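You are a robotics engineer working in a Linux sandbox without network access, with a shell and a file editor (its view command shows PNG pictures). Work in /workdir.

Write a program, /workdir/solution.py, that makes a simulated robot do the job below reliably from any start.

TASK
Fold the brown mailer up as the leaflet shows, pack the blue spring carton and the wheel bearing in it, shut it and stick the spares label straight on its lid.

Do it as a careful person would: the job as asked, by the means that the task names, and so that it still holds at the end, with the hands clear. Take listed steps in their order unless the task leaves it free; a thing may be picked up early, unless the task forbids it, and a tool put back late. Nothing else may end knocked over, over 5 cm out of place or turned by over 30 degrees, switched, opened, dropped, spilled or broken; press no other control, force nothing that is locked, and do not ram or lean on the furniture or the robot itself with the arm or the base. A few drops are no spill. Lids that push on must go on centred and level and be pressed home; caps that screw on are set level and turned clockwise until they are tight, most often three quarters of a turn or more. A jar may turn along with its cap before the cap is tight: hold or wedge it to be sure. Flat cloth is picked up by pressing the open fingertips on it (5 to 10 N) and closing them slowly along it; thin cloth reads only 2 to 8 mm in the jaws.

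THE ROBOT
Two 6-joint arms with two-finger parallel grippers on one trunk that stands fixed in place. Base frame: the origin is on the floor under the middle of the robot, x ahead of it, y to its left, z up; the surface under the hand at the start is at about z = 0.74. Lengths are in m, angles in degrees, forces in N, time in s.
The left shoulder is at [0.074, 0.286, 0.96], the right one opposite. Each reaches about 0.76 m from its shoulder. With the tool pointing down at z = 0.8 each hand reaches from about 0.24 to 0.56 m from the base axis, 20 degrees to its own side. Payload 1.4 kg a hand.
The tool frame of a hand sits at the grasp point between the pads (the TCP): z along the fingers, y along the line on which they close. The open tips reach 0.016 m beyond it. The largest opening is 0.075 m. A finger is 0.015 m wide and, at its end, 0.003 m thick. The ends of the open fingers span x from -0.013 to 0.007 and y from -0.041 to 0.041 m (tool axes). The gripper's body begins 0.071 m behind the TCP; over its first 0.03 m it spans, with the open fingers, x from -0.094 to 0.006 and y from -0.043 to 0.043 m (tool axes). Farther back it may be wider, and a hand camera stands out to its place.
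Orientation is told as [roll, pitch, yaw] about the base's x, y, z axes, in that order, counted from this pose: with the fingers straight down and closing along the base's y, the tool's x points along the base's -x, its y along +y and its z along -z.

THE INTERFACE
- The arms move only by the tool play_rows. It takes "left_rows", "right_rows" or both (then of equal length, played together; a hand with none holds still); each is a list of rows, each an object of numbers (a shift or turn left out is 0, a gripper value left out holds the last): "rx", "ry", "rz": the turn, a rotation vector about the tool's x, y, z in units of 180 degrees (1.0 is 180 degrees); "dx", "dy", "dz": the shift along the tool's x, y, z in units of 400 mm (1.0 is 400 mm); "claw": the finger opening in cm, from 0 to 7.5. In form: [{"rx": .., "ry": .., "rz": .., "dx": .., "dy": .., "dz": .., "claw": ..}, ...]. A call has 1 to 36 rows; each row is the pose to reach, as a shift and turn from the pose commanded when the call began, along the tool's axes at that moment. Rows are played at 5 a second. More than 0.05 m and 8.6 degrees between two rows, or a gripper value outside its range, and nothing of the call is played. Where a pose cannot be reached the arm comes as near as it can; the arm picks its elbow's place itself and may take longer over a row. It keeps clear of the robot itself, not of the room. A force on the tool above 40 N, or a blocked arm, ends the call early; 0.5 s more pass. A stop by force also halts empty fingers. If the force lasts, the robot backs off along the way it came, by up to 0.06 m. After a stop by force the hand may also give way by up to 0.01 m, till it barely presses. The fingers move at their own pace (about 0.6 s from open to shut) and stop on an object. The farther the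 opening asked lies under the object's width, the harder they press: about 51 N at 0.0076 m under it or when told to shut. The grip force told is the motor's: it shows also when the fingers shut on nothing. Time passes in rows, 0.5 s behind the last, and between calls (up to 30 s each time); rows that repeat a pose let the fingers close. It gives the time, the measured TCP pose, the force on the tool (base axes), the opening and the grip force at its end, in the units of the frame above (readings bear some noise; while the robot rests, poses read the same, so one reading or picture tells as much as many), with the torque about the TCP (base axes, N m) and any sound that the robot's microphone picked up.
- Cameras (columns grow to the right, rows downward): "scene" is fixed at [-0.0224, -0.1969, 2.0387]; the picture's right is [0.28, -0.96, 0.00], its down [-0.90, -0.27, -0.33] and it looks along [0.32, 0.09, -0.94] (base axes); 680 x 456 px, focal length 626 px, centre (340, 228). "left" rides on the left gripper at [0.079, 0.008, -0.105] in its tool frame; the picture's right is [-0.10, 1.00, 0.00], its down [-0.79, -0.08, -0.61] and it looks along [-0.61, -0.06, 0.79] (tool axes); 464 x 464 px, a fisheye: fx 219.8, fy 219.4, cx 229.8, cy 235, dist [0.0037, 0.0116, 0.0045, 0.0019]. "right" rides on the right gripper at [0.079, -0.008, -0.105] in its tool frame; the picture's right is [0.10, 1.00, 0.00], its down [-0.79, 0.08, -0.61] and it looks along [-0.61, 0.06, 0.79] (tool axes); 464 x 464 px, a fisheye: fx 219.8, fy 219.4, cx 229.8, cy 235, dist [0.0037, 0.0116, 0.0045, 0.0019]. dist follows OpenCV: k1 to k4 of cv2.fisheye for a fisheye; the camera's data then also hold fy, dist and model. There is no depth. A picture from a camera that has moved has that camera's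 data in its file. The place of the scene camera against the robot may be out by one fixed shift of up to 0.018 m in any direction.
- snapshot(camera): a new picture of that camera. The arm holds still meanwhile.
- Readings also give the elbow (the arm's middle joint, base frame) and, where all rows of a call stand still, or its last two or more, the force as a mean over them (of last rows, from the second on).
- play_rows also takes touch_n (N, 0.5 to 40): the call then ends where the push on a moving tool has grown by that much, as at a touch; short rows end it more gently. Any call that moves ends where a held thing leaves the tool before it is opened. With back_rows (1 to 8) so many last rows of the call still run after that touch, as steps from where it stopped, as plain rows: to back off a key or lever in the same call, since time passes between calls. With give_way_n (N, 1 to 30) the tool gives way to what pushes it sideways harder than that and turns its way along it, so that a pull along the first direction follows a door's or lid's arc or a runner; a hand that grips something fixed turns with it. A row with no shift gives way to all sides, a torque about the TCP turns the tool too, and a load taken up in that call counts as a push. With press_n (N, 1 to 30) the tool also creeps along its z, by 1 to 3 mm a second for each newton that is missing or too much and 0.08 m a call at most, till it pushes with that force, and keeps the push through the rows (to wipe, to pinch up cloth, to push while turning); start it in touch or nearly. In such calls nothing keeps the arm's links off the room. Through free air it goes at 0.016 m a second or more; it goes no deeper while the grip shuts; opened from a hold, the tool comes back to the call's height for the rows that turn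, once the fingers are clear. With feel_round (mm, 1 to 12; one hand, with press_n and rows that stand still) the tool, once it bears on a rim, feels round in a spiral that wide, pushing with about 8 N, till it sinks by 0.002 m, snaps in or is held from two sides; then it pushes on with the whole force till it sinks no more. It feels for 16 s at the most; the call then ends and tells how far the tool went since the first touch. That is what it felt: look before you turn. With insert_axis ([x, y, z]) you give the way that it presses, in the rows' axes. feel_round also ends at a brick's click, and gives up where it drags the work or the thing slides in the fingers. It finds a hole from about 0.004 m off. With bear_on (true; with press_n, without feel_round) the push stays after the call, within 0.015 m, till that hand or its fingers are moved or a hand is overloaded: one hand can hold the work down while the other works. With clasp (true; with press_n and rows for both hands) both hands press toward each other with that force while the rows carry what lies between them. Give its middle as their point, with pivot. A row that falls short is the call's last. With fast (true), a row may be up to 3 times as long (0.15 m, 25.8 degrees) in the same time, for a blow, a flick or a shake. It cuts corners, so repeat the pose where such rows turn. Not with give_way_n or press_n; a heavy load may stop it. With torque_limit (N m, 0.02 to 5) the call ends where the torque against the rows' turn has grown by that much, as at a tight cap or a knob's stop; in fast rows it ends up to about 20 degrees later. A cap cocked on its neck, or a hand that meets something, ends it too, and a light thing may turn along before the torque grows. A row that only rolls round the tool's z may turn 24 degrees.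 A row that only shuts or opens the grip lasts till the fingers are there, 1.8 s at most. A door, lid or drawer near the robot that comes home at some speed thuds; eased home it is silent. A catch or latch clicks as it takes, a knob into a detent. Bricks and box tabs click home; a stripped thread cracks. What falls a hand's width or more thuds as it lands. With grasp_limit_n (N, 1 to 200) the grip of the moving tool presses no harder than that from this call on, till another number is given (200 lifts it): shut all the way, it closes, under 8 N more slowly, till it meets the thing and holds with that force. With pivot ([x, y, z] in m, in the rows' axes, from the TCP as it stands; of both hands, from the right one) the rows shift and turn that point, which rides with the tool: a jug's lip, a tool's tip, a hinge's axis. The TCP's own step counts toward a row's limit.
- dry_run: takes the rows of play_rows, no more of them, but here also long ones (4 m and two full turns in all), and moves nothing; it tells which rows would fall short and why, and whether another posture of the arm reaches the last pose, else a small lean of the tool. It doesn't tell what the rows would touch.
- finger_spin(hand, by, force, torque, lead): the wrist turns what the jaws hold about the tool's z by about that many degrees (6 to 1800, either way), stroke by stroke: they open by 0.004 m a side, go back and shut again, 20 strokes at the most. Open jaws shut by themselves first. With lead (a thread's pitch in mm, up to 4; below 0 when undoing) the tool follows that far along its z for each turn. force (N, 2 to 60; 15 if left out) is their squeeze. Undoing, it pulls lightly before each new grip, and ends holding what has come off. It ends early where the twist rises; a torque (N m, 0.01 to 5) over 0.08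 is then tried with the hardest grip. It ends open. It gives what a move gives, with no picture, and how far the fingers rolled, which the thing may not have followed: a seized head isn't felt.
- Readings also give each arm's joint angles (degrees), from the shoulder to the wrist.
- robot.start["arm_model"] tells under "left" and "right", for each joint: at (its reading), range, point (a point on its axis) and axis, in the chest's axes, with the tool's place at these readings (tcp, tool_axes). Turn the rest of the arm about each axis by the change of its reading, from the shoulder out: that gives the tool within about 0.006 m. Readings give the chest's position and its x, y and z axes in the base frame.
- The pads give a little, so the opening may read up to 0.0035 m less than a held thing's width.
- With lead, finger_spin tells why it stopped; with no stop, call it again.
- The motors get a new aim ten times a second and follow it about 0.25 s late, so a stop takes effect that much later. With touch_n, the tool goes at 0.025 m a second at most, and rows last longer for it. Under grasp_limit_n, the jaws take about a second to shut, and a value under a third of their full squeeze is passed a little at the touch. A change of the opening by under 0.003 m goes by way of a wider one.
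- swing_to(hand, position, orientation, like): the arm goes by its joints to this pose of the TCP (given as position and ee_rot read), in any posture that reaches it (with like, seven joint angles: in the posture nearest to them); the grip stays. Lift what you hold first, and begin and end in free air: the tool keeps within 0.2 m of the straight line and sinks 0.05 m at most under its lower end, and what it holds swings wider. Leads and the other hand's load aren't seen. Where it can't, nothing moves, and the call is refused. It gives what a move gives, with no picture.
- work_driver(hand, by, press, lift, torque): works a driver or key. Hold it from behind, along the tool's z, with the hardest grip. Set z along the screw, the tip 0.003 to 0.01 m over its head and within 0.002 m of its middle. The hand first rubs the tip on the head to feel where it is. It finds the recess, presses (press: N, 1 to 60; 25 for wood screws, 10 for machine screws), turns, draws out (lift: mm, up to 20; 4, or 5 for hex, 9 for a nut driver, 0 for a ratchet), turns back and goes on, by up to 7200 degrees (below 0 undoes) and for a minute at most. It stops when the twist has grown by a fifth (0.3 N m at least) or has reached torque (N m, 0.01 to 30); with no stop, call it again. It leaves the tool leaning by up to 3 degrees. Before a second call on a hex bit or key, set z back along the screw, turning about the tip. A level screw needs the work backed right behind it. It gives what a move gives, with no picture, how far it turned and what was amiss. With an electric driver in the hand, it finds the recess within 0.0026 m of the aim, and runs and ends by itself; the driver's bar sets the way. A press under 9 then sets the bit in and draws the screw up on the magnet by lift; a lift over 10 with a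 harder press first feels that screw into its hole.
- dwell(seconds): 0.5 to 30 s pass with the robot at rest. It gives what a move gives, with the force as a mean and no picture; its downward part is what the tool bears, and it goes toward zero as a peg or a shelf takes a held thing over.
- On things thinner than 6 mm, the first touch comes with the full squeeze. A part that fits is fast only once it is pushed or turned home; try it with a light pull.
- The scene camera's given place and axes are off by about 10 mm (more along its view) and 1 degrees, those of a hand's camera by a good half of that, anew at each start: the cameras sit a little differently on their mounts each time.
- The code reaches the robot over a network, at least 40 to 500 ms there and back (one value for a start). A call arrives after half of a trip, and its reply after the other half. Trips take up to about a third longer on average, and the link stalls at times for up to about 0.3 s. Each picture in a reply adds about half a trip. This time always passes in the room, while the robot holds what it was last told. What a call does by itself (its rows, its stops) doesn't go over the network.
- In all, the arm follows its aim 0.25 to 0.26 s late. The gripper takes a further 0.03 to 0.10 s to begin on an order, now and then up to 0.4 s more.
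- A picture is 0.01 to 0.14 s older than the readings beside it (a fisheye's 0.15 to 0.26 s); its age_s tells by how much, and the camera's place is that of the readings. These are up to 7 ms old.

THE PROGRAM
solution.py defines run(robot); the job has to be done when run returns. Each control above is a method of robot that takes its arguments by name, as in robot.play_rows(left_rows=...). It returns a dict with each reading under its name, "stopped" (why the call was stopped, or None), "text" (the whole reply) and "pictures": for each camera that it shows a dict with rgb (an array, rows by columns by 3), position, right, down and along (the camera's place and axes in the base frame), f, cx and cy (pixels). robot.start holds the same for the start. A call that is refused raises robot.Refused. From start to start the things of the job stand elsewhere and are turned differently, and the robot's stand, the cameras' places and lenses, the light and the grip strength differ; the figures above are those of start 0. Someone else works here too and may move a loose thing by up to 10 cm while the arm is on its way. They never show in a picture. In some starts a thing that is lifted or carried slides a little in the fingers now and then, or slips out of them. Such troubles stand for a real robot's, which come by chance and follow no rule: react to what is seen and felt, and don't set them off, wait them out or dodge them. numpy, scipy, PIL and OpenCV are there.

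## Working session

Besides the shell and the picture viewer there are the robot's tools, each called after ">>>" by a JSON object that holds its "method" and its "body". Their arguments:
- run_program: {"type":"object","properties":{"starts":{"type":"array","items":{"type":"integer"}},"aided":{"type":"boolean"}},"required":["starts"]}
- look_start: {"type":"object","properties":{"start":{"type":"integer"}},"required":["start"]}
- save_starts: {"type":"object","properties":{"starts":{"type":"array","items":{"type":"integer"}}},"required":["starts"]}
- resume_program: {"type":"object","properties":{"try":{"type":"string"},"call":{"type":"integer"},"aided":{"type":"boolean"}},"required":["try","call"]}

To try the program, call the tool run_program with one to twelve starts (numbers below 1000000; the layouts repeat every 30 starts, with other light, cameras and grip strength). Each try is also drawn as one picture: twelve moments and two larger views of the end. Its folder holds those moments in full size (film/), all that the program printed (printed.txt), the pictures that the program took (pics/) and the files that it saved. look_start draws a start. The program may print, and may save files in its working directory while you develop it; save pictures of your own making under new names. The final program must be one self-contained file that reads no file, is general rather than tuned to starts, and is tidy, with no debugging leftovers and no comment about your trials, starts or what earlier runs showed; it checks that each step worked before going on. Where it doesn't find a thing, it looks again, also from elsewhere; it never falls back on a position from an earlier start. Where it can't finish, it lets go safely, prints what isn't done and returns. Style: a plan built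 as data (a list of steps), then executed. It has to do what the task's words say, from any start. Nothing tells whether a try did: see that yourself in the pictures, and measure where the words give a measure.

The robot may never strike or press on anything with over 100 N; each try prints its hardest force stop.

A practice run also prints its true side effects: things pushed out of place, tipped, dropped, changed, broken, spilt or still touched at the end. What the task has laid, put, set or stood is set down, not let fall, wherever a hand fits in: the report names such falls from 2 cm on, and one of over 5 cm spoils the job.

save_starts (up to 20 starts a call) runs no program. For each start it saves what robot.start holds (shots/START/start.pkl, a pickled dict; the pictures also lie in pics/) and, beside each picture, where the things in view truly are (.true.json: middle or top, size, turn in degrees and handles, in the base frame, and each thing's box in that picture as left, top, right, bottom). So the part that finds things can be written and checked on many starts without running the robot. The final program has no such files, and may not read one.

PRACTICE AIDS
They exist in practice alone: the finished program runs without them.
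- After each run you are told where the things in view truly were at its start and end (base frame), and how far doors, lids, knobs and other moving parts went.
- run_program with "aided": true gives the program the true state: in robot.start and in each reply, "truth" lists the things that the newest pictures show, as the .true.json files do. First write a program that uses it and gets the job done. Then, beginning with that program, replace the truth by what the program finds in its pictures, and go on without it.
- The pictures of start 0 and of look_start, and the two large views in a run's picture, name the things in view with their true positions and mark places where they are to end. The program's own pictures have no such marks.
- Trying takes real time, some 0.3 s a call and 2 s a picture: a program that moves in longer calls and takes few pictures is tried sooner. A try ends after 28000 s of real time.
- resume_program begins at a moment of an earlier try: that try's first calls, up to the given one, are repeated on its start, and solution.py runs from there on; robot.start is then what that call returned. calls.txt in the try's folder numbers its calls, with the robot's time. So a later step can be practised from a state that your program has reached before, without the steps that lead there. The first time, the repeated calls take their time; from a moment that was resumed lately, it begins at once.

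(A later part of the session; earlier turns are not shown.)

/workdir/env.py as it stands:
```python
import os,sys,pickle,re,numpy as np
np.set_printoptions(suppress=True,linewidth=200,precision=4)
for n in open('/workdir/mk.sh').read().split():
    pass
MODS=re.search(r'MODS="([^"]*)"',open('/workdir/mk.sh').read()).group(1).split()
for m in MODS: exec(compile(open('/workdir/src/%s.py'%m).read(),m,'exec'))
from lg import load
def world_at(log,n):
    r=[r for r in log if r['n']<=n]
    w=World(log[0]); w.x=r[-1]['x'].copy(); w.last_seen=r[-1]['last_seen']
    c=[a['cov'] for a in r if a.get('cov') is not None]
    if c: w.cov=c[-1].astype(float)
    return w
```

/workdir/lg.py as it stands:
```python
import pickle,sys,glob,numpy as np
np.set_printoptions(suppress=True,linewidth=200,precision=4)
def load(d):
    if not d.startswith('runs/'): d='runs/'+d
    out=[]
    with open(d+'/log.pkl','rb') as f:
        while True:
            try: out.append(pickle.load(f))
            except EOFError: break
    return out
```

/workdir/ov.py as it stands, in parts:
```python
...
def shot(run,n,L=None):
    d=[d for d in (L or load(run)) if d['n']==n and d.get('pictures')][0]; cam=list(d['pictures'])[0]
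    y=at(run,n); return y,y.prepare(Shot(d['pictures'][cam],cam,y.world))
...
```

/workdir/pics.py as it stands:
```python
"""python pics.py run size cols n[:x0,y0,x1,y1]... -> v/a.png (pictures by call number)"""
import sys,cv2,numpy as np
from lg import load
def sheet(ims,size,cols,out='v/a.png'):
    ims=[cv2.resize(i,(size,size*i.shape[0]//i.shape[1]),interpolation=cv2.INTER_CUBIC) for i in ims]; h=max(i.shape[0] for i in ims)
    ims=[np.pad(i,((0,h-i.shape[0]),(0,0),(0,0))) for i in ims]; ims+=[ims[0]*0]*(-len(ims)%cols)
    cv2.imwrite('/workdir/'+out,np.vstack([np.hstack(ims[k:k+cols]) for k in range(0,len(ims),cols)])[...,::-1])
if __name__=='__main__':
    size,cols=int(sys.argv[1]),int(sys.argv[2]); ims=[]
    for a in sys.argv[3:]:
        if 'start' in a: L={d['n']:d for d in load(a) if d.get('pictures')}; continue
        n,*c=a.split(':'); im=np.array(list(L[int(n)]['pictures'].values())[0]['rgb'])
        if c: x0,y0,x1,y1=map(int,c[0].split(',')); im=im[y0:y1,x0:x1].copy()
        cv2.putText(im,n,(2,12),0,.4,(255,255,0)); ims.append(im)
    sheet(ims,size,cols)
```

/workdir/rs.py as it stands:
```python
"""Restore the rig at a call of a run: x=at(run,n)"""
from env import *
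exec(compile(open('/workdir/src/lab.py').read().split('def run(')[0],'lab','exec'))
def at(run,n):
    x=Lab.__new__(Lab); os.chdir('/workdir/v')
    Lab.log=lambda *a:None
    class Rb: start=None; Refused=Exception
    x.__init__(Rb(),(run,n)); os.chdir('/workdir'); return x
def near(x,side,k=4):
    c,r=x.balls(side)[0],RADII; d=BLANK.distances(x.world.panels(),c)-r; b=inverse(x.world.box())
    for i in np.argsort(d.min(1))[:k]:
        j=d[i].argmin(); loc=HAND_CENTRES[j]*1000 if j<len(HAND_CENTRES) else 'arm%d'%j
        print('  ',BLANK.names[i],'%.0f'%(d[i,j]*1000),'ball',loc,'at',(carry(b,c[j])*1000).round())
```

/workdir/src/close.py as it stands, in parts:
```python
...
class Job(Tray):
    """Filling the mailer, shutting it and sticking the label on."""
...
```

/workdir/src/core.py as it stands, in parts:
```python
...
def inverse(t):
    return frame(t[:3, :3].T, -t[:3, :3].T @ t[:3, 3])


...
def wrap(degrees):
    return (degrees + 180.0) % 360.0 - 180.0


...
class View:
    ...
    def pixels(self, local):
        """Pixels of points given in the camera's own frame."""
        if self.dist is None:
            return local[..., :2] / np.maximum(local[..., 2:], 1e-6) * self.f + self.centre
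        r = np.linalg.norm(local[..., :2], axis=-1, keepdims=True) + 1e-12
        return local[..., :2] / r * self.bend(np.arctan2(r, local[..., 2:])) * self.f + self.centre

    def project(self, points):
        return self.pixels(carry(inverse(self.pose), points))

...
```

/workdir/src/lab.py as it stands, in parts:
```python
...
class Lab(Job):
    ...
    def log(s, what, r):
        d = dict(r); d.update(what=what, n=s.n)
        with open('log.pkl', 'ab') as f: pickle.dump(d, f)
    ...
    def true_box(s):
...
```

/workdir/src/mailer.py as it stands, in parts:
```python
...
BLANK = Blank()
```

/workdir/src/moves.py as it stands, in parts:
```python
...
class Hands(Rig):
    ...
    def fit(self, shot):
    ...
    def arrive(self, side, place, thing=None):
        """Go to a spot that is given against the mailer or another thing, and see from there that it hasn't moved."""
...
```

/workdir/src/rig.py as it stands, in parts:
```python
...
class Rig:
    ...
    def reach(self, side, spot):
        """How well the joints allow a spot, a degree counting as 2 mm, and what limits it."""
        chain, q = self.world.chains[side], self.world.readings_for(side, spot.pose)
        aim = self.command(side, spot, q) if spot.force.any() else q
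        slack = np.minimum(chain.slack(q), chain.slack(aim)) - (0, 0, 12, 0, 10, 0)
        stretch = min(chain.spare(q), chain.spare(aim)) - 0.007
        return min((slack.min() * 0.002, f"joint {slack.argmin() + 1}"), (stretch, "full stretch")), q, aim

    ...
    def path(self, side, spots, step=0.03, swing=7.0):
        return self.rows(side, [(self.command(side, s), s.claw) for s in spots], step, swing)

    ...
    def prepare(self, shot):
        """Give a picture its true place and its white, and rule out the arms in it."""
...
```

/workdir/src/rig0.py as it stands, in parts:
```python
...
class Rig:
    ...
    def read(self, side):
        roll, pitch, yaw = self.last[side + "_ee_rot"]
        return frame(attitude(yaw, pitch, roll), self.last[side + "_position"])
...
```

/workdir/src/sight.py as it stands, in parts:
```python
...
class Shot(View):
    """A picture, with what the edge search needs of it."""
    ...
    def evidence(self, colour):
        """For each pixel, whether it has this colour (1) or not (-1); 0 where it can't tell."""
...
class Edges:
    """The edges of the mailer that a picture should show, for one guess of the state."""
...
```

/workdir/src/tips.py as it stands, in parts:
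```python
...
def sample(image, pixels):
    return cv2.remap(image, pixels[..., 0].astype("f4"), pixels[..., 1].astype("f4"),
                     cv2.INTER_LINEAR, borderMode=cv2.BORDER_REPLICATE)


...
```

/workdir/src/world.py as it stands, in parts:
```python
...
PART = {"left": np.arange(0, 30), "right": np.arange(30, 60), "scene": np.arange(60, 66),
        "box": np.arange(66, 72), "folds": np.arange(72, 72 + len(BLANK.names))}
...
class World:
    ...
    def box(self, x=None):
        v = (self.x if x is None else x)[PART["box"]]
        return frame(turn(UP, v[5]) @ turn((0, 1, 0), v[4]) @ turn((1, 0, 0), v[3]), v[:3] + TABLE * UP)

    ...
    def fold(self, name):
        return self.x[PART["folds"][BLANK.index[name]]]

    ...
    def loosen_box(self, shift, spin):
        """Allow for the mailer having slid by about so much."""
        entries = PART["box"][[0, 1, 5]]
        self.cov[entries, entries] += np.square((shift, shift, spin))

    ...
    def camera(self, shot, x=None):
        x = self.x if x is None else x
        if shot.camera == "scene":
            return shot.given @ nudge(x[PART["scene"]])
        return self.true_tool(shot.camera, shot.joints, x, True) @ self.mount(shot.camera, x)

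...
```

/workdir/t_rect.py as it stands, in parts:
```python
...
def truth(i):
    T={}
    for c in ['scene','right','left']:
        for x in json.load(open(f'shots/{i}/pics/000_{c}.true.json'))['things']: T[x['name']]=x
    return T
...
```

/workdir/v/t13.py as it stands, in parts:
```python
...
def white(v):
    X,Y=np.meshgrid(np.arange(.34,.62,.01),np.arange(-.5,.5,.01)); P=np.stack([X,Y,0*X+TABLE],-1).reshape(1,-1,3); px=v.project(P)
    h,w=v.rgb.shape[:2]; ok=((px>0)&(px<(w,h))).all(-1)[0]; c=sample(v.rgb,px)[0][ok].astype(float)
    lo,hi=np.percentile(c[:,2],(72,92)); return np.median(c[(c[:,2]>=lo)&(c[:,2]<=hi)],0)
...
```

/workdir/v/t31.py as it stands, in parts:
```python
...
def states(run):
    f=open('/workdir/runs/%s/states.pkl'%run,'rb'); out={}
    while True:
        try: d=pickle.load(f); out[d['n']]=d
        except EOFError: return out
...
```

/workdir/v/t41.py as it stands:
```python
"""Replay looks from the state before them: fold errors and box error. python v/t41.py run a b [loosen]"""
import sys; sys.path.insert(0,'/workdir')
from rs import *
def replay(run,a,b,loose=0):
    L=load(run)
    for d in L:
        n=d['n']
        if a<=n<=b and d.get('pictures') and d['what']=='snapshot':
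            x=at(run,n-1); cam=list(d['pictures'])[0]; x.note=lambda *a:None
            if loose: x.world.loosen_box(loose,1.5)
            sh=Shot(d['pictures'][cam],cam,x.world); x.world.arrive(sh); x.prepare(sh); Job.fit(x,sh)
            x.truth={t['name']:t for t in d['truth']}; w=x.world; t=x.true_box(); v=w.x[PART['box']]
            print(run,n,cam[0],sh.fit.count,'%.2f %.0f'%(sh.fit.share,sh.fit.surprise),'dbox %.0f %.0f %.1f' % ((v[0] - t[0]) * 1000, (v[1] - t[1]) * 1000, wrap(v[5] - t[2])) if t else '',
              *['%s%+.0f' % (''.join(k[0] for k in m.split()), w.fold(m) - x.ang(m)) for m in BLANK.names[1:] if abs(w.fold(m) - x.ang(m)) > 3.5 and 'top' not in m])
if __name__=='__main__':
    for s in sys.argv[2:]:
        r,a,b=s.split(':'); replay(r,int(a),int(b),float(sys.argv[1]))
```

View /workdir/v/a.png

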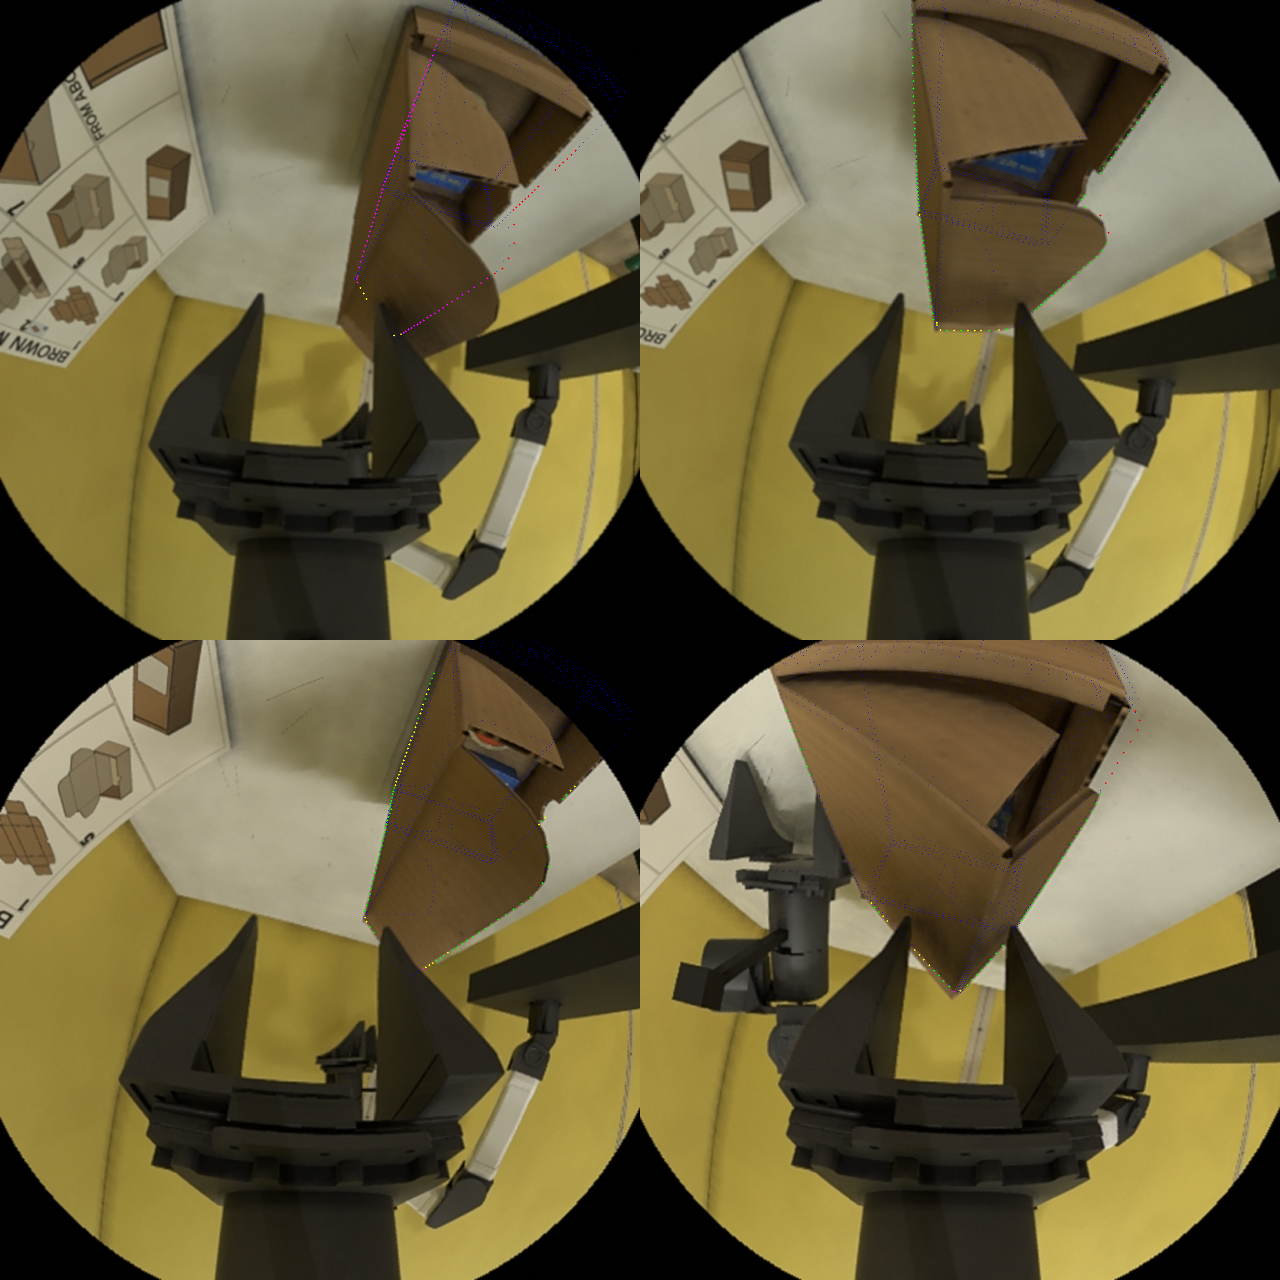

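```bash
cd /workdir && (python v/t41.py 0 044_start0:20:415 > /tmp/a0.txt &  python v/t41.py 0 044_start4:20:440 > /tmp/a4.txt; wait); for s in 0 4; do python - $s <<'E'
import sys,re
s=sys.argv[1]; old={int(l.split()[0]):l.strip() for l in open('/workdir/runs/044_start%s/notes.txt'%s) if ' look ' in l}
k=0
for l in open('/tmp/a%s.txt'%s):
    p=l.split(); n=int(p[1]); o=old.get(n,'')
    if not o: continue
    k+=1; q=o.split()
    if float(p[4])<0.86 or float(q[4])<0.8: print(' '.join(p[1:]),'   || old',re.sub(r'\[.*?\]|[lr]wt\S+','',o))
print(k,'looks')
E
done
```

```text
23 l 0 0.00 0 dbox -3 -0 0.5    || old 23 look l 0 0.00 0 LOST  dbox -3 -0 0.5
35 l 0 0.00 0 dbox -5 0 0.7    || old 35 look l 0 0.00 0 LOST  dbox -5 0 0.7
132 r 136 0.84 3 dbox -13 5 0.8 fw-6    || old 132 look r 132 0.84 3  dbox -12 6 0.7 fw-6
134 r 122 0.82 4 dbox -12 6 1.0 fw-7    || old 134 look r 122 0.82 4  dbox -12 6 1.0 fw-7
219 l 142 0.84 6 dbox -11 3 0.3 tf-7 rfe-7    || old 219 look l 132 0.86 5  dbox -11 4 0.3 tf-7 rfe-7
332 l 0 0.00 0 dbox -9 4 1.2    || old 332 look l 0 0.00 0 LOST  dbox -9 4 1.2
350 l 0 0.00 0 dbox -11 4 1.2    || old 350 look l 0 0.00 0 LOST  dbox -11 4 1.2
87 looks
23 l 0 0.00 0 dbox -5 1 0.4    || old 23 look l 0 0.00 0 LOST  dbox -5 1 0.4
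35 l 0 0.00 0 dbox -7 -1 0.6    || old 35 look l 0 0.00 0 LOST  dbox -7 -1 0.6
54 l 7 0.11 2 dbox -38 -22 -13.9    || old 54 look l 7 0.11 2 LOST  dbox -38 -22 -13.9
361 l 79 0.83 14 dbox -19 7 1.8    || old 361 look l 74 0.79 4  dbox -17 5 1.1
372 l 0 0.00 0 dbox -16 3 0.9    || old 372 look l 0 0.00 0 LOST  dbox -16 3 0.9
390 l 0 0.00 0 dbox -18 3 0.8    || old 390 look l 0 0.00 0 LOST  dbox -18 3 0.8
419 l 69 0.79 17 dbox -21 16 2.0 riw+10    || old 419 look l 67 0.78 17  dbox -21 16 1.9 riw+11
428 l 79 0.69 3 dbox -23 18 1.3 tf+10 llw+92 riw+12    || old 428 look l 55 0.62 2  dbox -22 18 1.3 tf+7 llw+89  riw+11
430 l 87 0.73 9 dbox -24 19 1.0 tf+9 low+9 llw+12 riw+10    || old 430 look l 87 0.75 7  dbox -22 19 0.9 tf+10 llw+12  riw+11
439 l 81 0.68 2 dbox -25 18 0.4 tf+10 llw+91 riw+12    || old 439 look l 54 0.60 1 LOST  dbox -22 19 0.9 tf+10 llw+90  riw+11
89 looks
```

```bash
cd /workdir && sed -n '/^40[0-9] ## .*wing/,/^487 /p' runs/044_start4/notes.txt | cut -c1-150 | head -90
```

```text
(no output)
```

```bash
cd /workdir && awk '$1>=408 && $1<=478' runs/044_start4/notes.txt | cut -c1-150; python ov.py 464 3 044_start4 419 420 428 430 439 559
```

```text
408 see bearing l [-18. 3.]
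408 ## t902 see that both lie in the mailer
410 look s 188 0.98 2 dbox -18 4 0.7
410 see carton s [-17. 1.] 2
410 see bearing s NO
410 ## t905 fold the lid's left wing in
412 look r 134 0.90 18 [-1 -1 0] dbox -18 3 0.9
413 seize R[50 47 199]g50/0F[0 -2 0]
414 seize R[50 49 200]g2/54F[0 -1 0] l=1
415 take_ha R[51 49 198]g2/54F[-1 0 5]
416 hold_do R[51 42 195]g2/54F[-2 3 5] tf=33
417 look s 121 0.96 2 dbox -19 11 0.7
417 chose wing_way (0 0.45 68 -95 120 180) 20 lid
419 look l 67 0.78 17 [8 5 0] dbox -21 16 1.9 riw+11
420 sweep L[-122 58 117]g0/39F[-1 1 -1] fw=89 row=76 riw=110
421 sweep L[-60 22 124]g0/38F[-2 -1 2] fw=86
422 sweep L[-47 51 127]g0/39F[-1 -1 0]
423 trace L[-47 51 128]g0/39F[-1 -1 0]
424 trace L[-45 49 125]g0/39F[0 0 2]
425 trace L[-45 47 124]g0/39F[0 1 1]
426 sweep L[-103 17 117]g0/39F[2 -2 -3]
427 sweep L[-123 3 153]g0/39F[0 1 -2] fw=89 riw=99
428 look l 55 0.62 2 [3 -1 0] dbox -22 18 1.3 tf+7 llw+89 rwt-4 riw+11
428 ## t939 fold the lid's left wing in
428 chose wing_way (0 0.45 68 -95 120 180) 14 joint 3
430 look l 87 0.75 7 [1 -1 0] dbox -22 19 0.9 tf+10 llw+12 rwt-9 riw+11
431 sweep L[-124 55 116]g0/38F[-1 1 0] bw=86 row=73
432 sweep L[-61 25 124]g0/39F[-1 -1 -1] fw=86 riw=109
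433 sweep L[-47 54 128]g0/39F[0 -1 0]
434 trace L[-47 53 127]g0/39F[-1 -1 0]
435 trace L[-44 52 125]g0/39F[0 0 1]
436 trace L[-45 49 123]g0/39F[0 1 1]
437 sweep L[-101 19 119]g0/39F[0 -1 1] fw=90
438 sweep L[-120 3 155]g0/39F[1 1 -1] riw=98
439 look l 54 0.60 1 LOST [0 0 0] dbox -22 19 0.9 tf+10 llw+90 rwt-9 riw+11
439 ## t961 Trouble while trying to fold the lid's left wing in: it didn't take
440 back_of L[-154 -27 175]g0/39F[0 0 0] bw=89 row=90
442 back_of R[64 43 198]g2/54F[-1 2 0] fw=86 bw=87 l=3
443 back_of R[65 42 196]g27/0F[0 0 -1] l=1 tf=28
444 back_of R[100 26 225]g27/0F[-1 1 0]
446 look s 127 0.87 2 dbox -19 17 0.8 llw+24
446 see feeder s [-8. 4.] 0
446 see leaflet s (0.73 0.07 -4)
446 ## t974 fold the lid's left wing in
448 look r 116 0.77 18 [-4 0 1] dbox -18 14 0.8 tf+6 row-11 rwt-15 riw+10
449 seize R[50 47 200]g50/0F[0 -5 1] lfe=97 lbe=97 low=98
450 seize R[50 47 200]g2/54F[0 -2 0] tf=31
451 take_ha R[50 48 198]g2/54F[0 -2 4]
452 hold_do R[50 38 193]g2/54F[-1 2 5] tf=43 lwt=83 box 427 51 -86
453 look s 98 0.85 1 dbox -21 18 0.7 row-10 rwt-14 riw+10
454 hold_do R[53 37 193]g2/54F[-1 2 5] l=3 lfe=96 lbe=96
454 chose wing_way (0 0.45 68 -95 120 180) 20 lid
456 look l 75 0.85 5 [1 2 0] dbox -21 18 1.5 lfe+6 low+8 rwt-18 riw+14
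457 sweep L[-123 55 116]g0/39F[-1 1 0] fw=88 bw=89 lfe=90 low=90 lwt=81 row=80
458 sweep L[-61 21 123]g0/39F[0 0 2] fw=86 bw=87 riw=112
459 sweep L[-47 50 126]g0/39F[-2 -2 1]
460 trace L[-47 50 126]g0/39F[-1 -1 1]
461 trace L[-44 48 125]g0/39F[0 1 1]
462 trace L[-45 46 123]g0/40F[0 1 1]
463 sweep L[-102 16 120]g0/39F[0 0 0] fw=88
464 sweep L[-121 0 154]g0/40F[0 1 1] bw=89 riw=98
465 look l 57 0.63 2 [0 2 0] dbox -23 17 1.5 tf+8 lfe+6 low+8 llw+91 rwt-19 riw+20
465 ## t1011 fold the lid's left wing in
465 chose wing_way (0 0.45 68 -60 120 180) 13 tuck flap
467 look l 72 0.73 2 [1 2 1] dbox -23 17 1.5 tf+8 lfe+6 low+9 llw+24 rwt-18 riw+22
468 sweep L[-124 46 117]g0/39F[-2 3 0] fw=90 row=77
469 sweep L[-62 23 124]g0/39F[0 0 -1] fw=86 bw=87 riw=121
470 sweep L[-48 51 127]g0/39F[-2 -1 -1]
471 trace L[-48 51 127]g0/39F[-1 0 0]
472 trace L[-46 49 125]g0/39F[0 1 1]
473 trace L[-46 48 123]g0/39F[0 0 1]
474 sweep L[-102 18 118]g0/39F[0 -2 1] fw=90
475 sweep L[-121 3 154]g0/39F[0 1 0] riw=98
476 look l 78 0.70 3 [-1 -6 0] dbox -19 17 0.5 tf+12 lfe+6 low+10 llw+90 rwt-19 riw+21
476 ## t1032 Trouble while trying to fold the lid's left wing in: it didn't take
477 back_of L[-153 -31 177]g0/39F[0 1 0] fw=85 lbe=97 low=99 row=90Traceback (most recent call last):
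  File "/workdir/ov.py", line 22, in <module>
    x,sh=shot(run,int(a),L); ims.append(overlay(x,sh,2 if sh.dist is not None else 3))
         ~~~~^^^^^^^^^^^^^^
  File "/workdir/ov.py", line 16, in shot
    d=[d for d in (L or load(run)) if d['n']==n and d.get('pictures')][0]; cam=list(d['pictures'])[0]
      ~~~~~~~~~~~~~~~~~~~~~~~~~~~~~~~~~~~~~~~~~~~~~~~~~~~~~~~~~~~~~~~~^^^
IndexError: list index out of range
```

View /workdir/v/a.png

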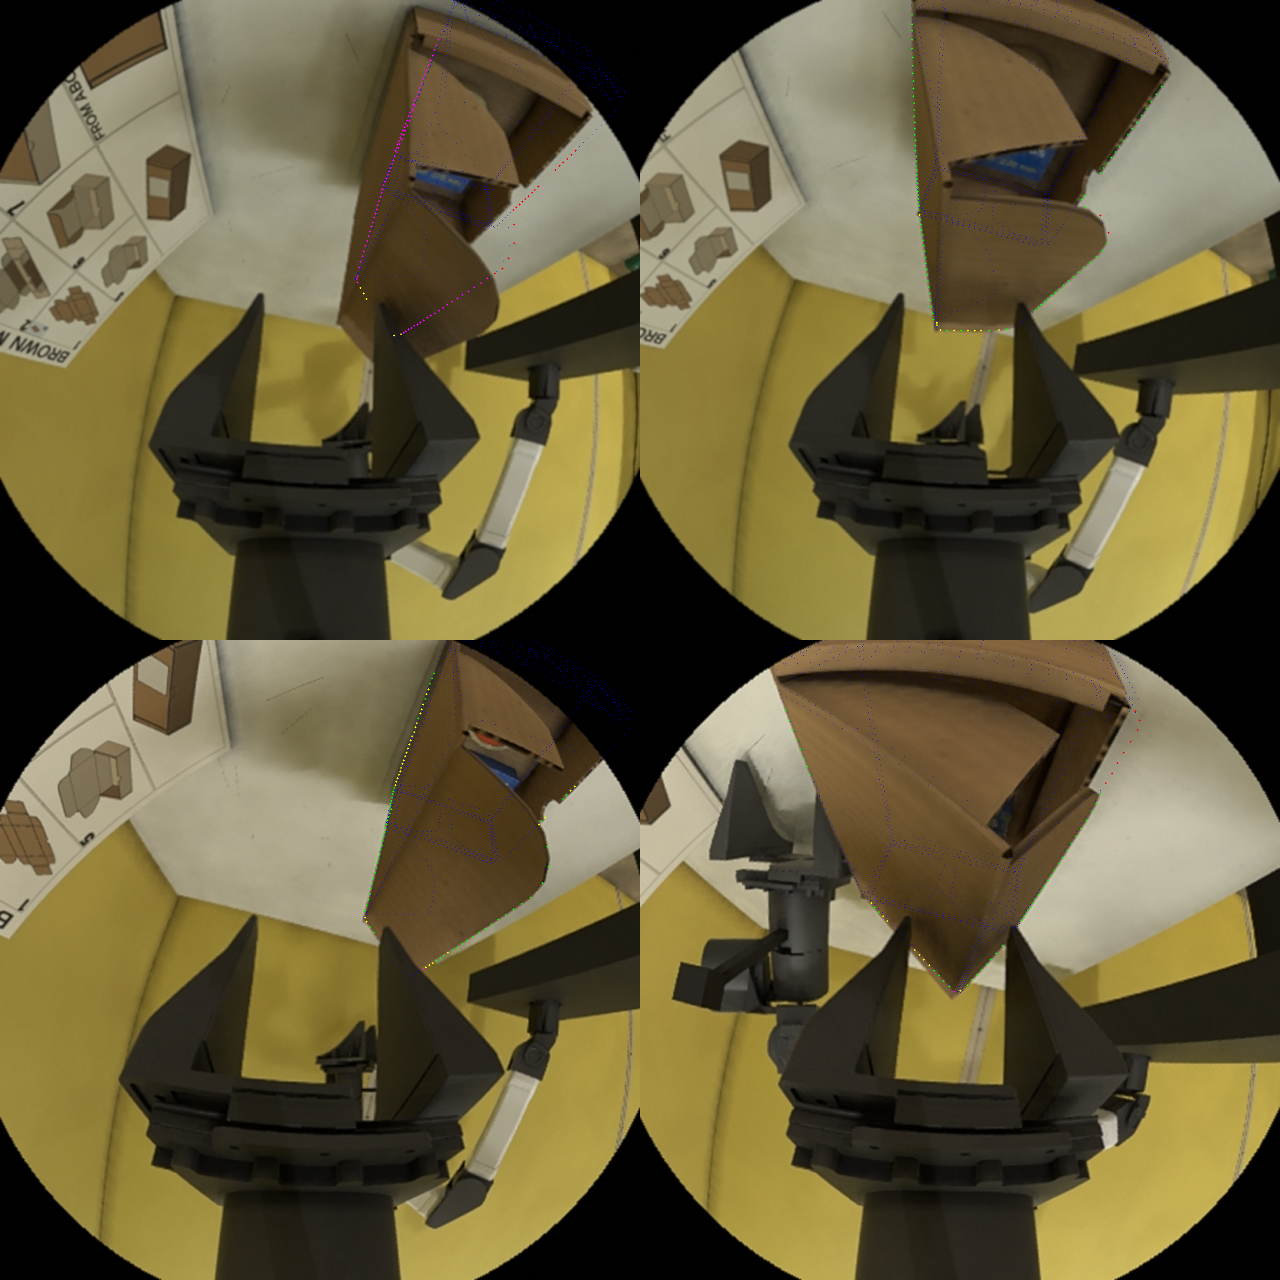

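```bash
cd /workdir && python ov.py 520 3 044_start4 410 412 417 419 428 446; python - <<'E'
import lg
for d in lg.load('044_start4'):
    if d['n'] in (410,412,414,416,417,419,428,446):
        T={t['name'][13:]:t for t in d.get('truth',[]) if t['name'].startswith('brown')}
        print(d['n'],T.get('',{}).get('centre'),T.get('',{}).get('yaw'),{k:t.get('now') for k,t in T.items() if 'now' in t})
E
```

```text
410 [0.428, 0.053, 0.741] -87.0 {'left lid wing': -0.6, 'left wall top': 80.9, 'left front ear': 89.5, 'left outer wall': 89.6, 'left inner wall': 98.4, 'left back ear': 89.5}
412 [0.428, 0.053, 0.741] -87.0 {'tuck flap': 28.1, 'right lid wing': 0.2, 'lid': 0.0, 'right wall top': 80.6, 'right inner wall': 98.6, 'right outer wall': 89.6, 'left lid wing': -0.6, 'back wall': 87.3, 'front wall': 86.0, 'left wall top': 80.9, 'left inner wall': 98.4}
414 [0.428, 0.053, 0.741] -87.0 {'tuck flap': 26.9, 'right lid wing': 0.2, 'lid': 1.0, 'right wall top': 80.6, 'right inner wall': 98.6, 'right outer wall': 89.6, 'back wall': 87.3, 'left lid wing': -0.6, 'front wall': 86.0, 'left wall top': 80.9, 'left inner wall': 98.4}
416 [0.427, 0.052, 0.742] -87.0 {'tuck flap': 33.4, 'right lid wing': 0.2, 'lid': 2.2, 'right wall top': 80.6, 'right inner wall': 98.6, 'right outer wall': 89.6, 'back wall': 87.3, 'left lid wing': -0.6, 'front wall': 86.0, 'left wall top': 80.9, 'left inner wall': 98.4}
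417 [0.427, 0.052, 0.742] -87.0 {'tuck flap': 33.4, 'right lid wing': 0.2, 'lid': 2.2, 'right wall top': 80.6, 'right inner wall': 98.6, 'right outer wall': 89.6, 'back wall': 87.3, 'left lid wing': -0.6, 'front wall': 86.0, 'left wall top': 80.9, 'left inner wall': 98.4}
419 [0.427, 0.052, 0.741] -87.0 {'left lid wing': -0.6, 'tuck flap': 33.3, 'right lid wing': 0.2, 'lid': 2.3, 'left wall top': 80.9, 'left outer wall': 89.6, 'left inner wall': 98.4, 'right wall top': 80.6, 'left front ear': 89.5, 'right back ear': 89.5, 'right inner wall': 98.6}
428 [0.427, 0.052, 0.741] -87.0 {'tuck flap': 33.3, 'left lid wing': -0.5, 'right lid wing': 0.2, 'lid': 2.4, 'left wall top': 80.9, 'left outer wall': 89.6, 'left inner wall': 98.3, 'left front ear': 89.5, 'right wall top': 80.6, 'right back ear': 89.5, 'right inner wall': 98.6}
446 [0.427, 0.052, 0.741] -87.0 {'left lid wing': -0.5, 'left wall top': 80.9, 'left outer wall': 89.6, 'left front ear': 89.5, 'left inner wall': 98.3}
```

View /workdir/v/a.png

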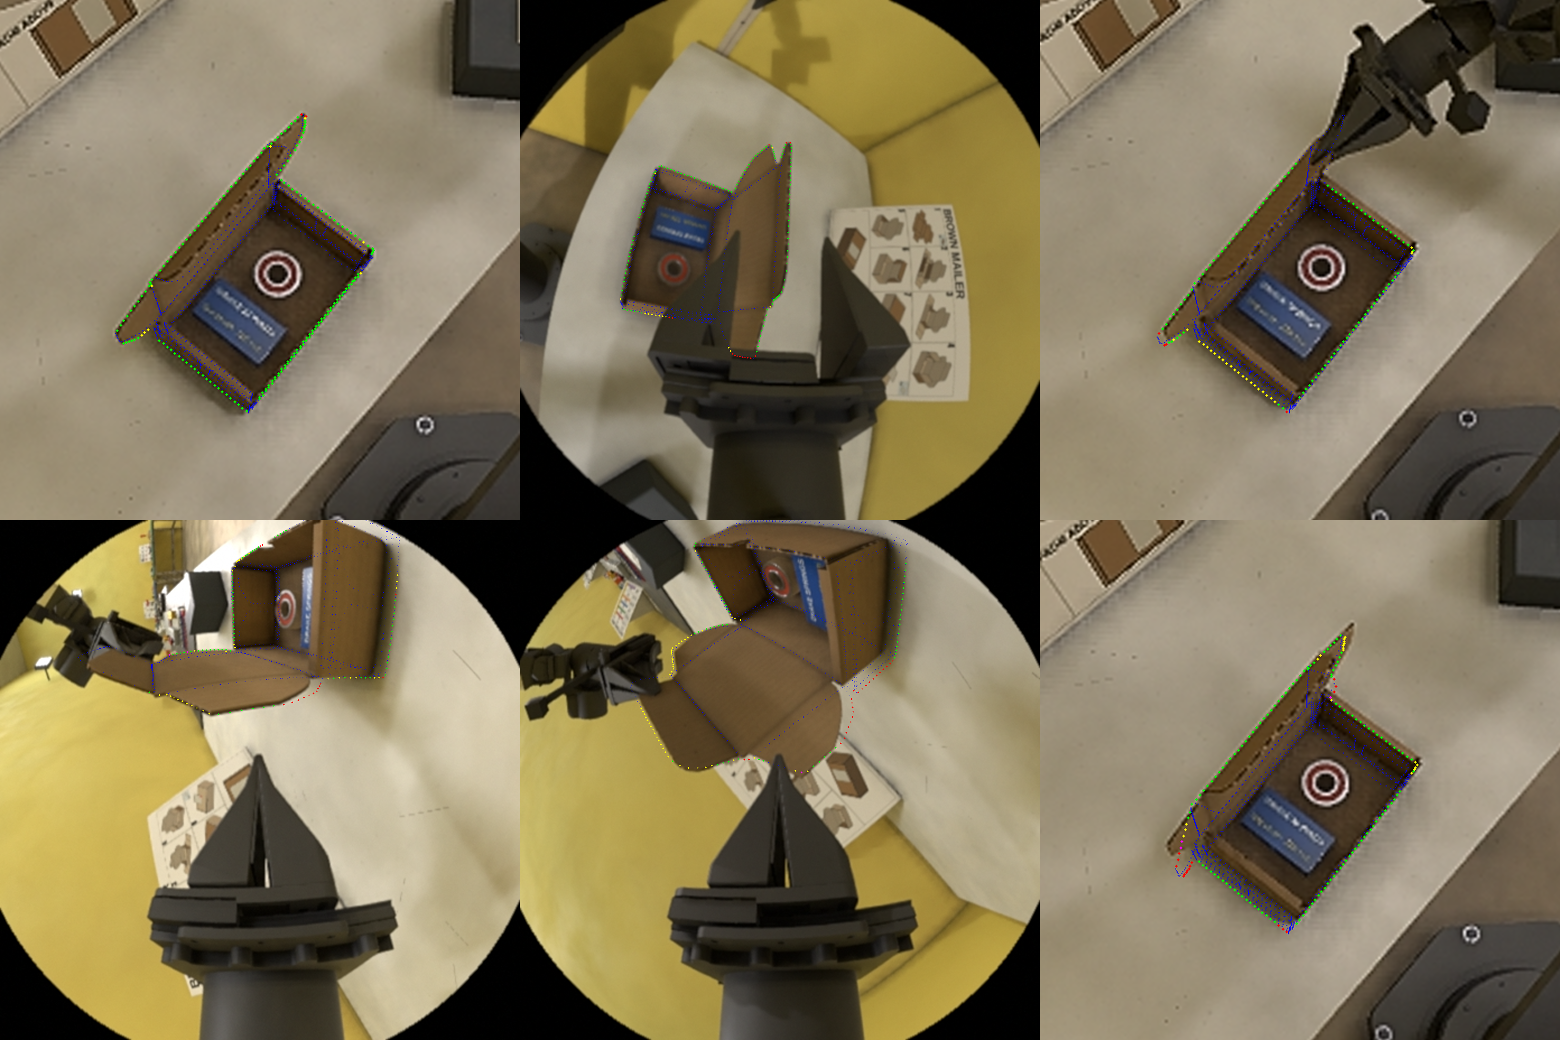

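```bash
cd /workdir && cat > v/t42.py <<'E'
import sys; sys.path.insert(0,'/workdir')
from ov import *
run='044_start4'; L=load(run); ims=[]
for n,(c,r) in ((417,(None,40)),(419,((360,90),70))):
    x,sh=shot(run,n,L)
    if c is None: c=sh.project(x.world.box()[:3,3]+(0,0,.03)).astype(int); r=60
    cut=lambda a:cv2.resize(np.ascontiguousarray(a[c[1]-r:c[1]+r,c[0]-r:c[0]+r]),(520,520),interpolation=cv2.INTER_NEAREST)
    red=np.log((sh.smooth[...,0]+4)/(sh.white[0]+4))-np.log((sh.smooth[...,1]+4)/(sh.white[1]+4))
    ims+=[cut(sh.rgb),cv2.cvtColor(cut((sh.card*127+128).astype('u1')),8),cv2.applyColorMap(cut(np.clip(red*500,0,255).astype('u1')),cv2.COLORMAP_JET)[...,::-1]]
sheet(ims,520,3)
E
python v/t42.py
```

```text
(no output)
```

View /workdir/v/a.png

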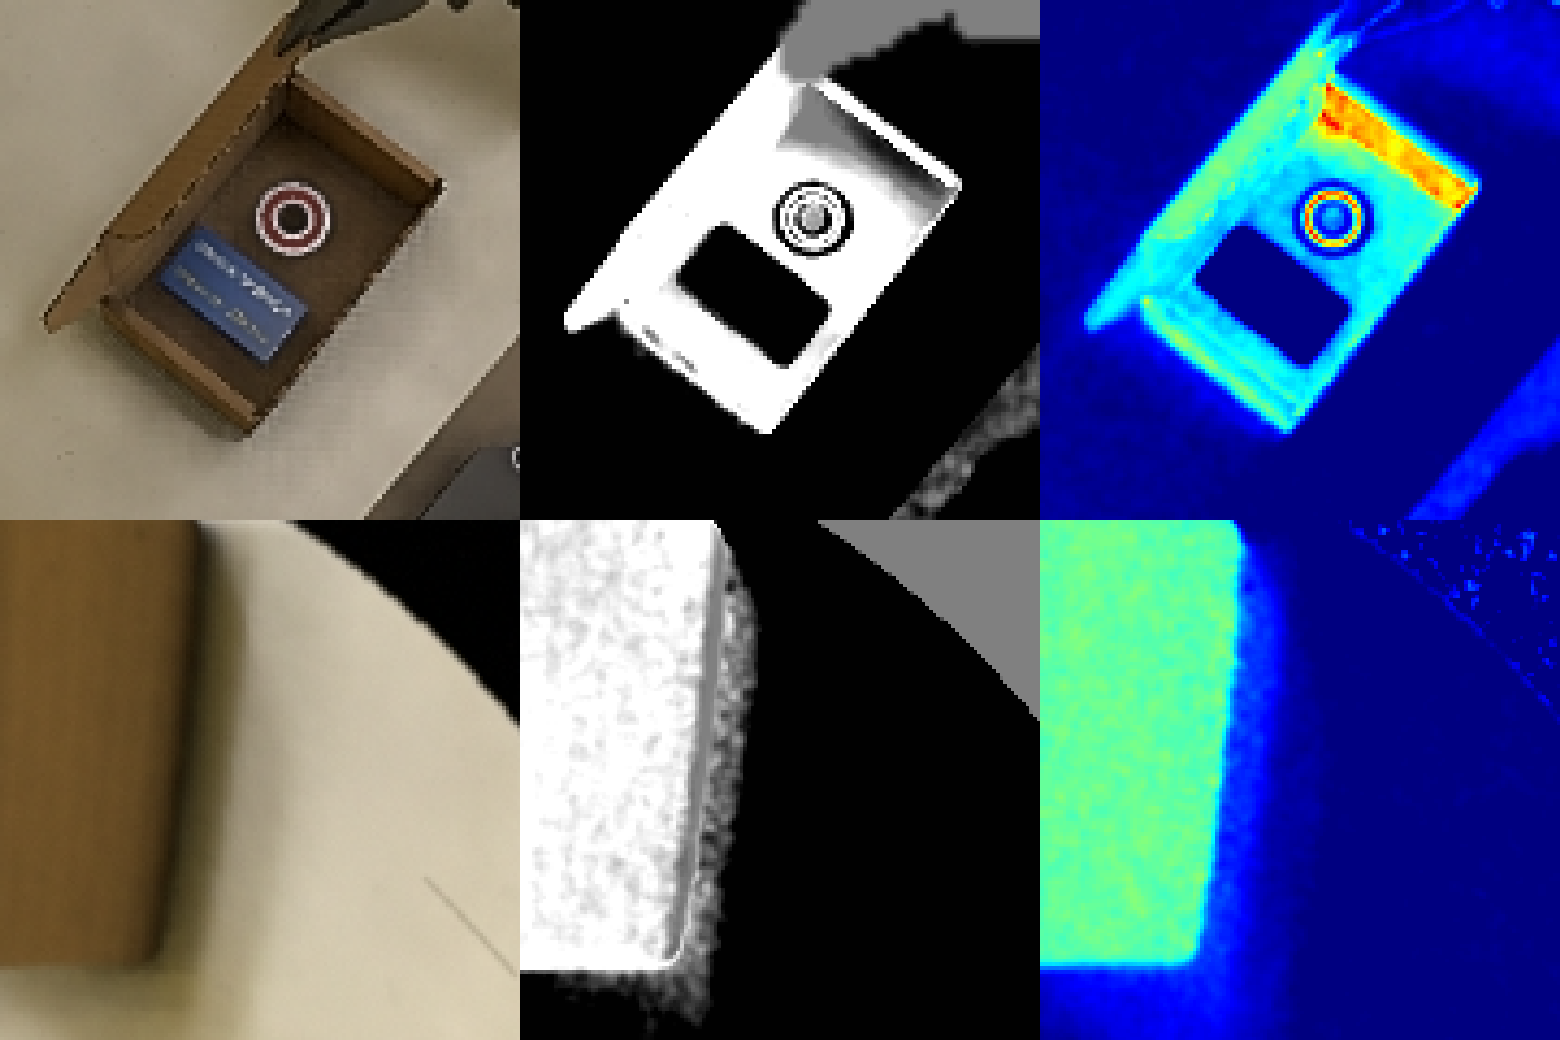

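```bash
cd /workdir && cat > v/mkset.py <<'E'
import sys; sys.path.insert(0,'/workdir')
from rs import *
out=[]
for run,a,b in (('044_start0',20,447),('044_start4',20,420),('044_start18',20,372),('042_start5',20,396),('042_start1',20,382),('044_start14',20,240),('044_start6',20,226),('044_start2',20,226),('042_start12',20,350)):
    L=load(run); f=open('runs/%s/states.pkl'%run,'rb'); S={}
    while True:
        try: d=pickle.load(f); S[d['n']]=d
        except EOFError: break
    x=at(run,20)
    for d in L:
        n=d['n']
        if a<=n<=b and d['what']=='snapshot' and 'truth' in d:
            s=S[n-1]; x.world.__dict__.update({k:s[k] for k in ('x','cov','last_seen')}); x.aim,x.reply,x.whites=s['aim'],s['reply'],S[n]['more']['whites']
            x.world=copy(x.world); x.world.x=x.world.x.copy(); x.world.cov=x.world.cov.copy()
            cam=list(d['pictures'])[0]; sh=Shot(d['pictures'][cam],cam,x.world); x.world.arrive(sh); x.prepare(sh)
            x.truth={t['name']:t for t in d['truth']}; t=x.true_box()
            if t: out.append(dict(run=run,n=n,cam=cam,pic=d['pictures'][cam],hidden=sh.hidden.astype('f2'),white=sh.white,x=x.world.x.copy(),cov=x.world.cov.copy(),last=dict(x.world.last_seen),held=bool(s['holder']),box=t,
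                ang={m:x.truth['brown mailer '+m]['now'] for m in BLANK.names[1:] if 'brown mailer '+m in x.truth}))
    print(run,len(out),flush=True)
pickle.dump(out,open('v/set.pkl','wb'))
E
python v/mkset.py; ls -la v/set.pkl
cat > v/t43.py <<'E'
"""python v/t43.py tag shift : fits over the set, from priors shifted by so many mm"""
import sys; sys.path.insert(0,'/workdir')
from rs import *
if len(sys.argv)>3: exec(open(sys.argv[3]).read())
D=pickle.load(open('v/set.pkl','rb')); shift=float(sys.argv[2])/1000; rng=np.random.default_rng(1); X={}; res=[]
for d in D:
    if d['run'] not in X: X[d['run']]=at(d['run'],20)
    x=X[d['run']]; w=x.world; w.x,w.cov,w.last_seen=d['x'].copy(),d['cov'].copy(),dict(d['last']); x.holder=True
    if shift:
        w.loosen_box(shift,shift*300); a=rng.uniform(0,7); w.x[PART['box'][[0,1,5]]]+=(shift*np.cos(a),shift*np.sin(a),rng.normal()*shift*200)
    sh=Shot(d['pic'],d['cam'],w); sh.pose=w.camera(sh); sh.hidden=d['hidden'].astype('f4'); sh.white=d['white']; sh.card=sh.evidence('card')
    if hasattr(sh,'balance'): sh.balance(d['white'])
    Job.fit(x,sh); v=w.x[PART['box']]; t=d['box']
    rel=inverse(w.box())@w.camera(sh)
    res.append(dict(run=d['run'],n=d['n'],cam=d['cam'],count=sh.fit.count,share=sh.fit.share,found=sh.found,e=np.array([(v[0]-t[0])*1000,(v[1]-t[1])*1000,wrap(v[5]-t[2])]),rel=rel,
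        fe=max([abs(w.fold(m)-a) for m,a in d['ang'].items() if 'top' not in m and 'inner' not in m]+[0])))
pickle.dump(res,open('v/res_%s_%s.pkl'%tuple(sys.argv[1:3]),'wb'))
E
cat > v/old_search.py <<'E'
def search(self, shot, reach):
    ticks = np.arange(-np.ceil(reach.max()) - 3, np.ceil(reach.max()) + 3.01, 0.5)
    at = self.pixels[:, None] + self.across[:, None] * ticks[:, None]
    sm=shot.smooth; blue, warmth, light = sample(sm[...,2].copy(), at), sample(np.log((sm[...,0]+6)/(sm[...,2]+6)), at), sample(shot.light, at)
    step = blue[:, 8:-4] - blue[:, 4:-8]
    ticks = ticks[6:-6]
    score = step * (warmth[:, :-12] - warmth[:, 12:] > 0.15) * (light[:, 12:] > light[:, :-12])
    score *= (light[:, :-12] > 0.2 * light[:, 12:]) * (np.abs(ticks) <= reach[:, None])
    best = np.clip((score * np.exp(-0.5 * (ticks / reach[:, None]) ** 2)).argmax(1), 1, len(ticks) - 2)
    rows = np.arange(len(best))
    before, peak, after = (step[rows, best + k] for k in (-1, 0, 1))
    found = (score[rows, best] > 10) & (peak >= np.maximum(before, after) - 1)
    return ticks[best] + 0.5 * np.clip(0.5 * (before - after) / (before - 2 * peak + after - 1e-6), -1, 1), found
Edges.search=search
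E
export OMP_NUM_THREADS=1 OPENBLAS_NUM_THREADS=1; time (python v/t43.py old 0 v/old_search.py & python v/t43.py old 7 v/old_search.py; wait); grep -n "shot\.\(blue\|warmth\|light\|green\|rise\|evidence\)" src/{find,clear,opening,close,moves,tips,rig}.py | cut -c1-150
```

```text
044_start0 101
044_start4 194
044_start18 273
042_start5 358
042_start1 438
044_start14 491
044_start6 540
044_start2 589
042_start12 662
-rw-r--r-- 1 agent agent 817904812 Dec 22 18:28 v/set.pkl
src/find.py:61:    seen = sample(shot.evidence(looks.colour), pixels) * (shot.inside(pixels, 1) & (local[..., 2] > 0))
src/opening.py:132:            rises = np.hstack([shot.rise(points, 0.012 * spatial(np.complex128(outward), 0)) for shot in shots])
src/close.py:227:        if sample(shot.evidence("dark"), shot.project(carry(self.things["feeder"].pose, disc(0.02, 0)))[None]).mean() < -0.4:
src/rig.py:222:        shot.card = shot.evidence("card")
real	1m15.878s
user	2m25.628s
sys	0m1.672s
```

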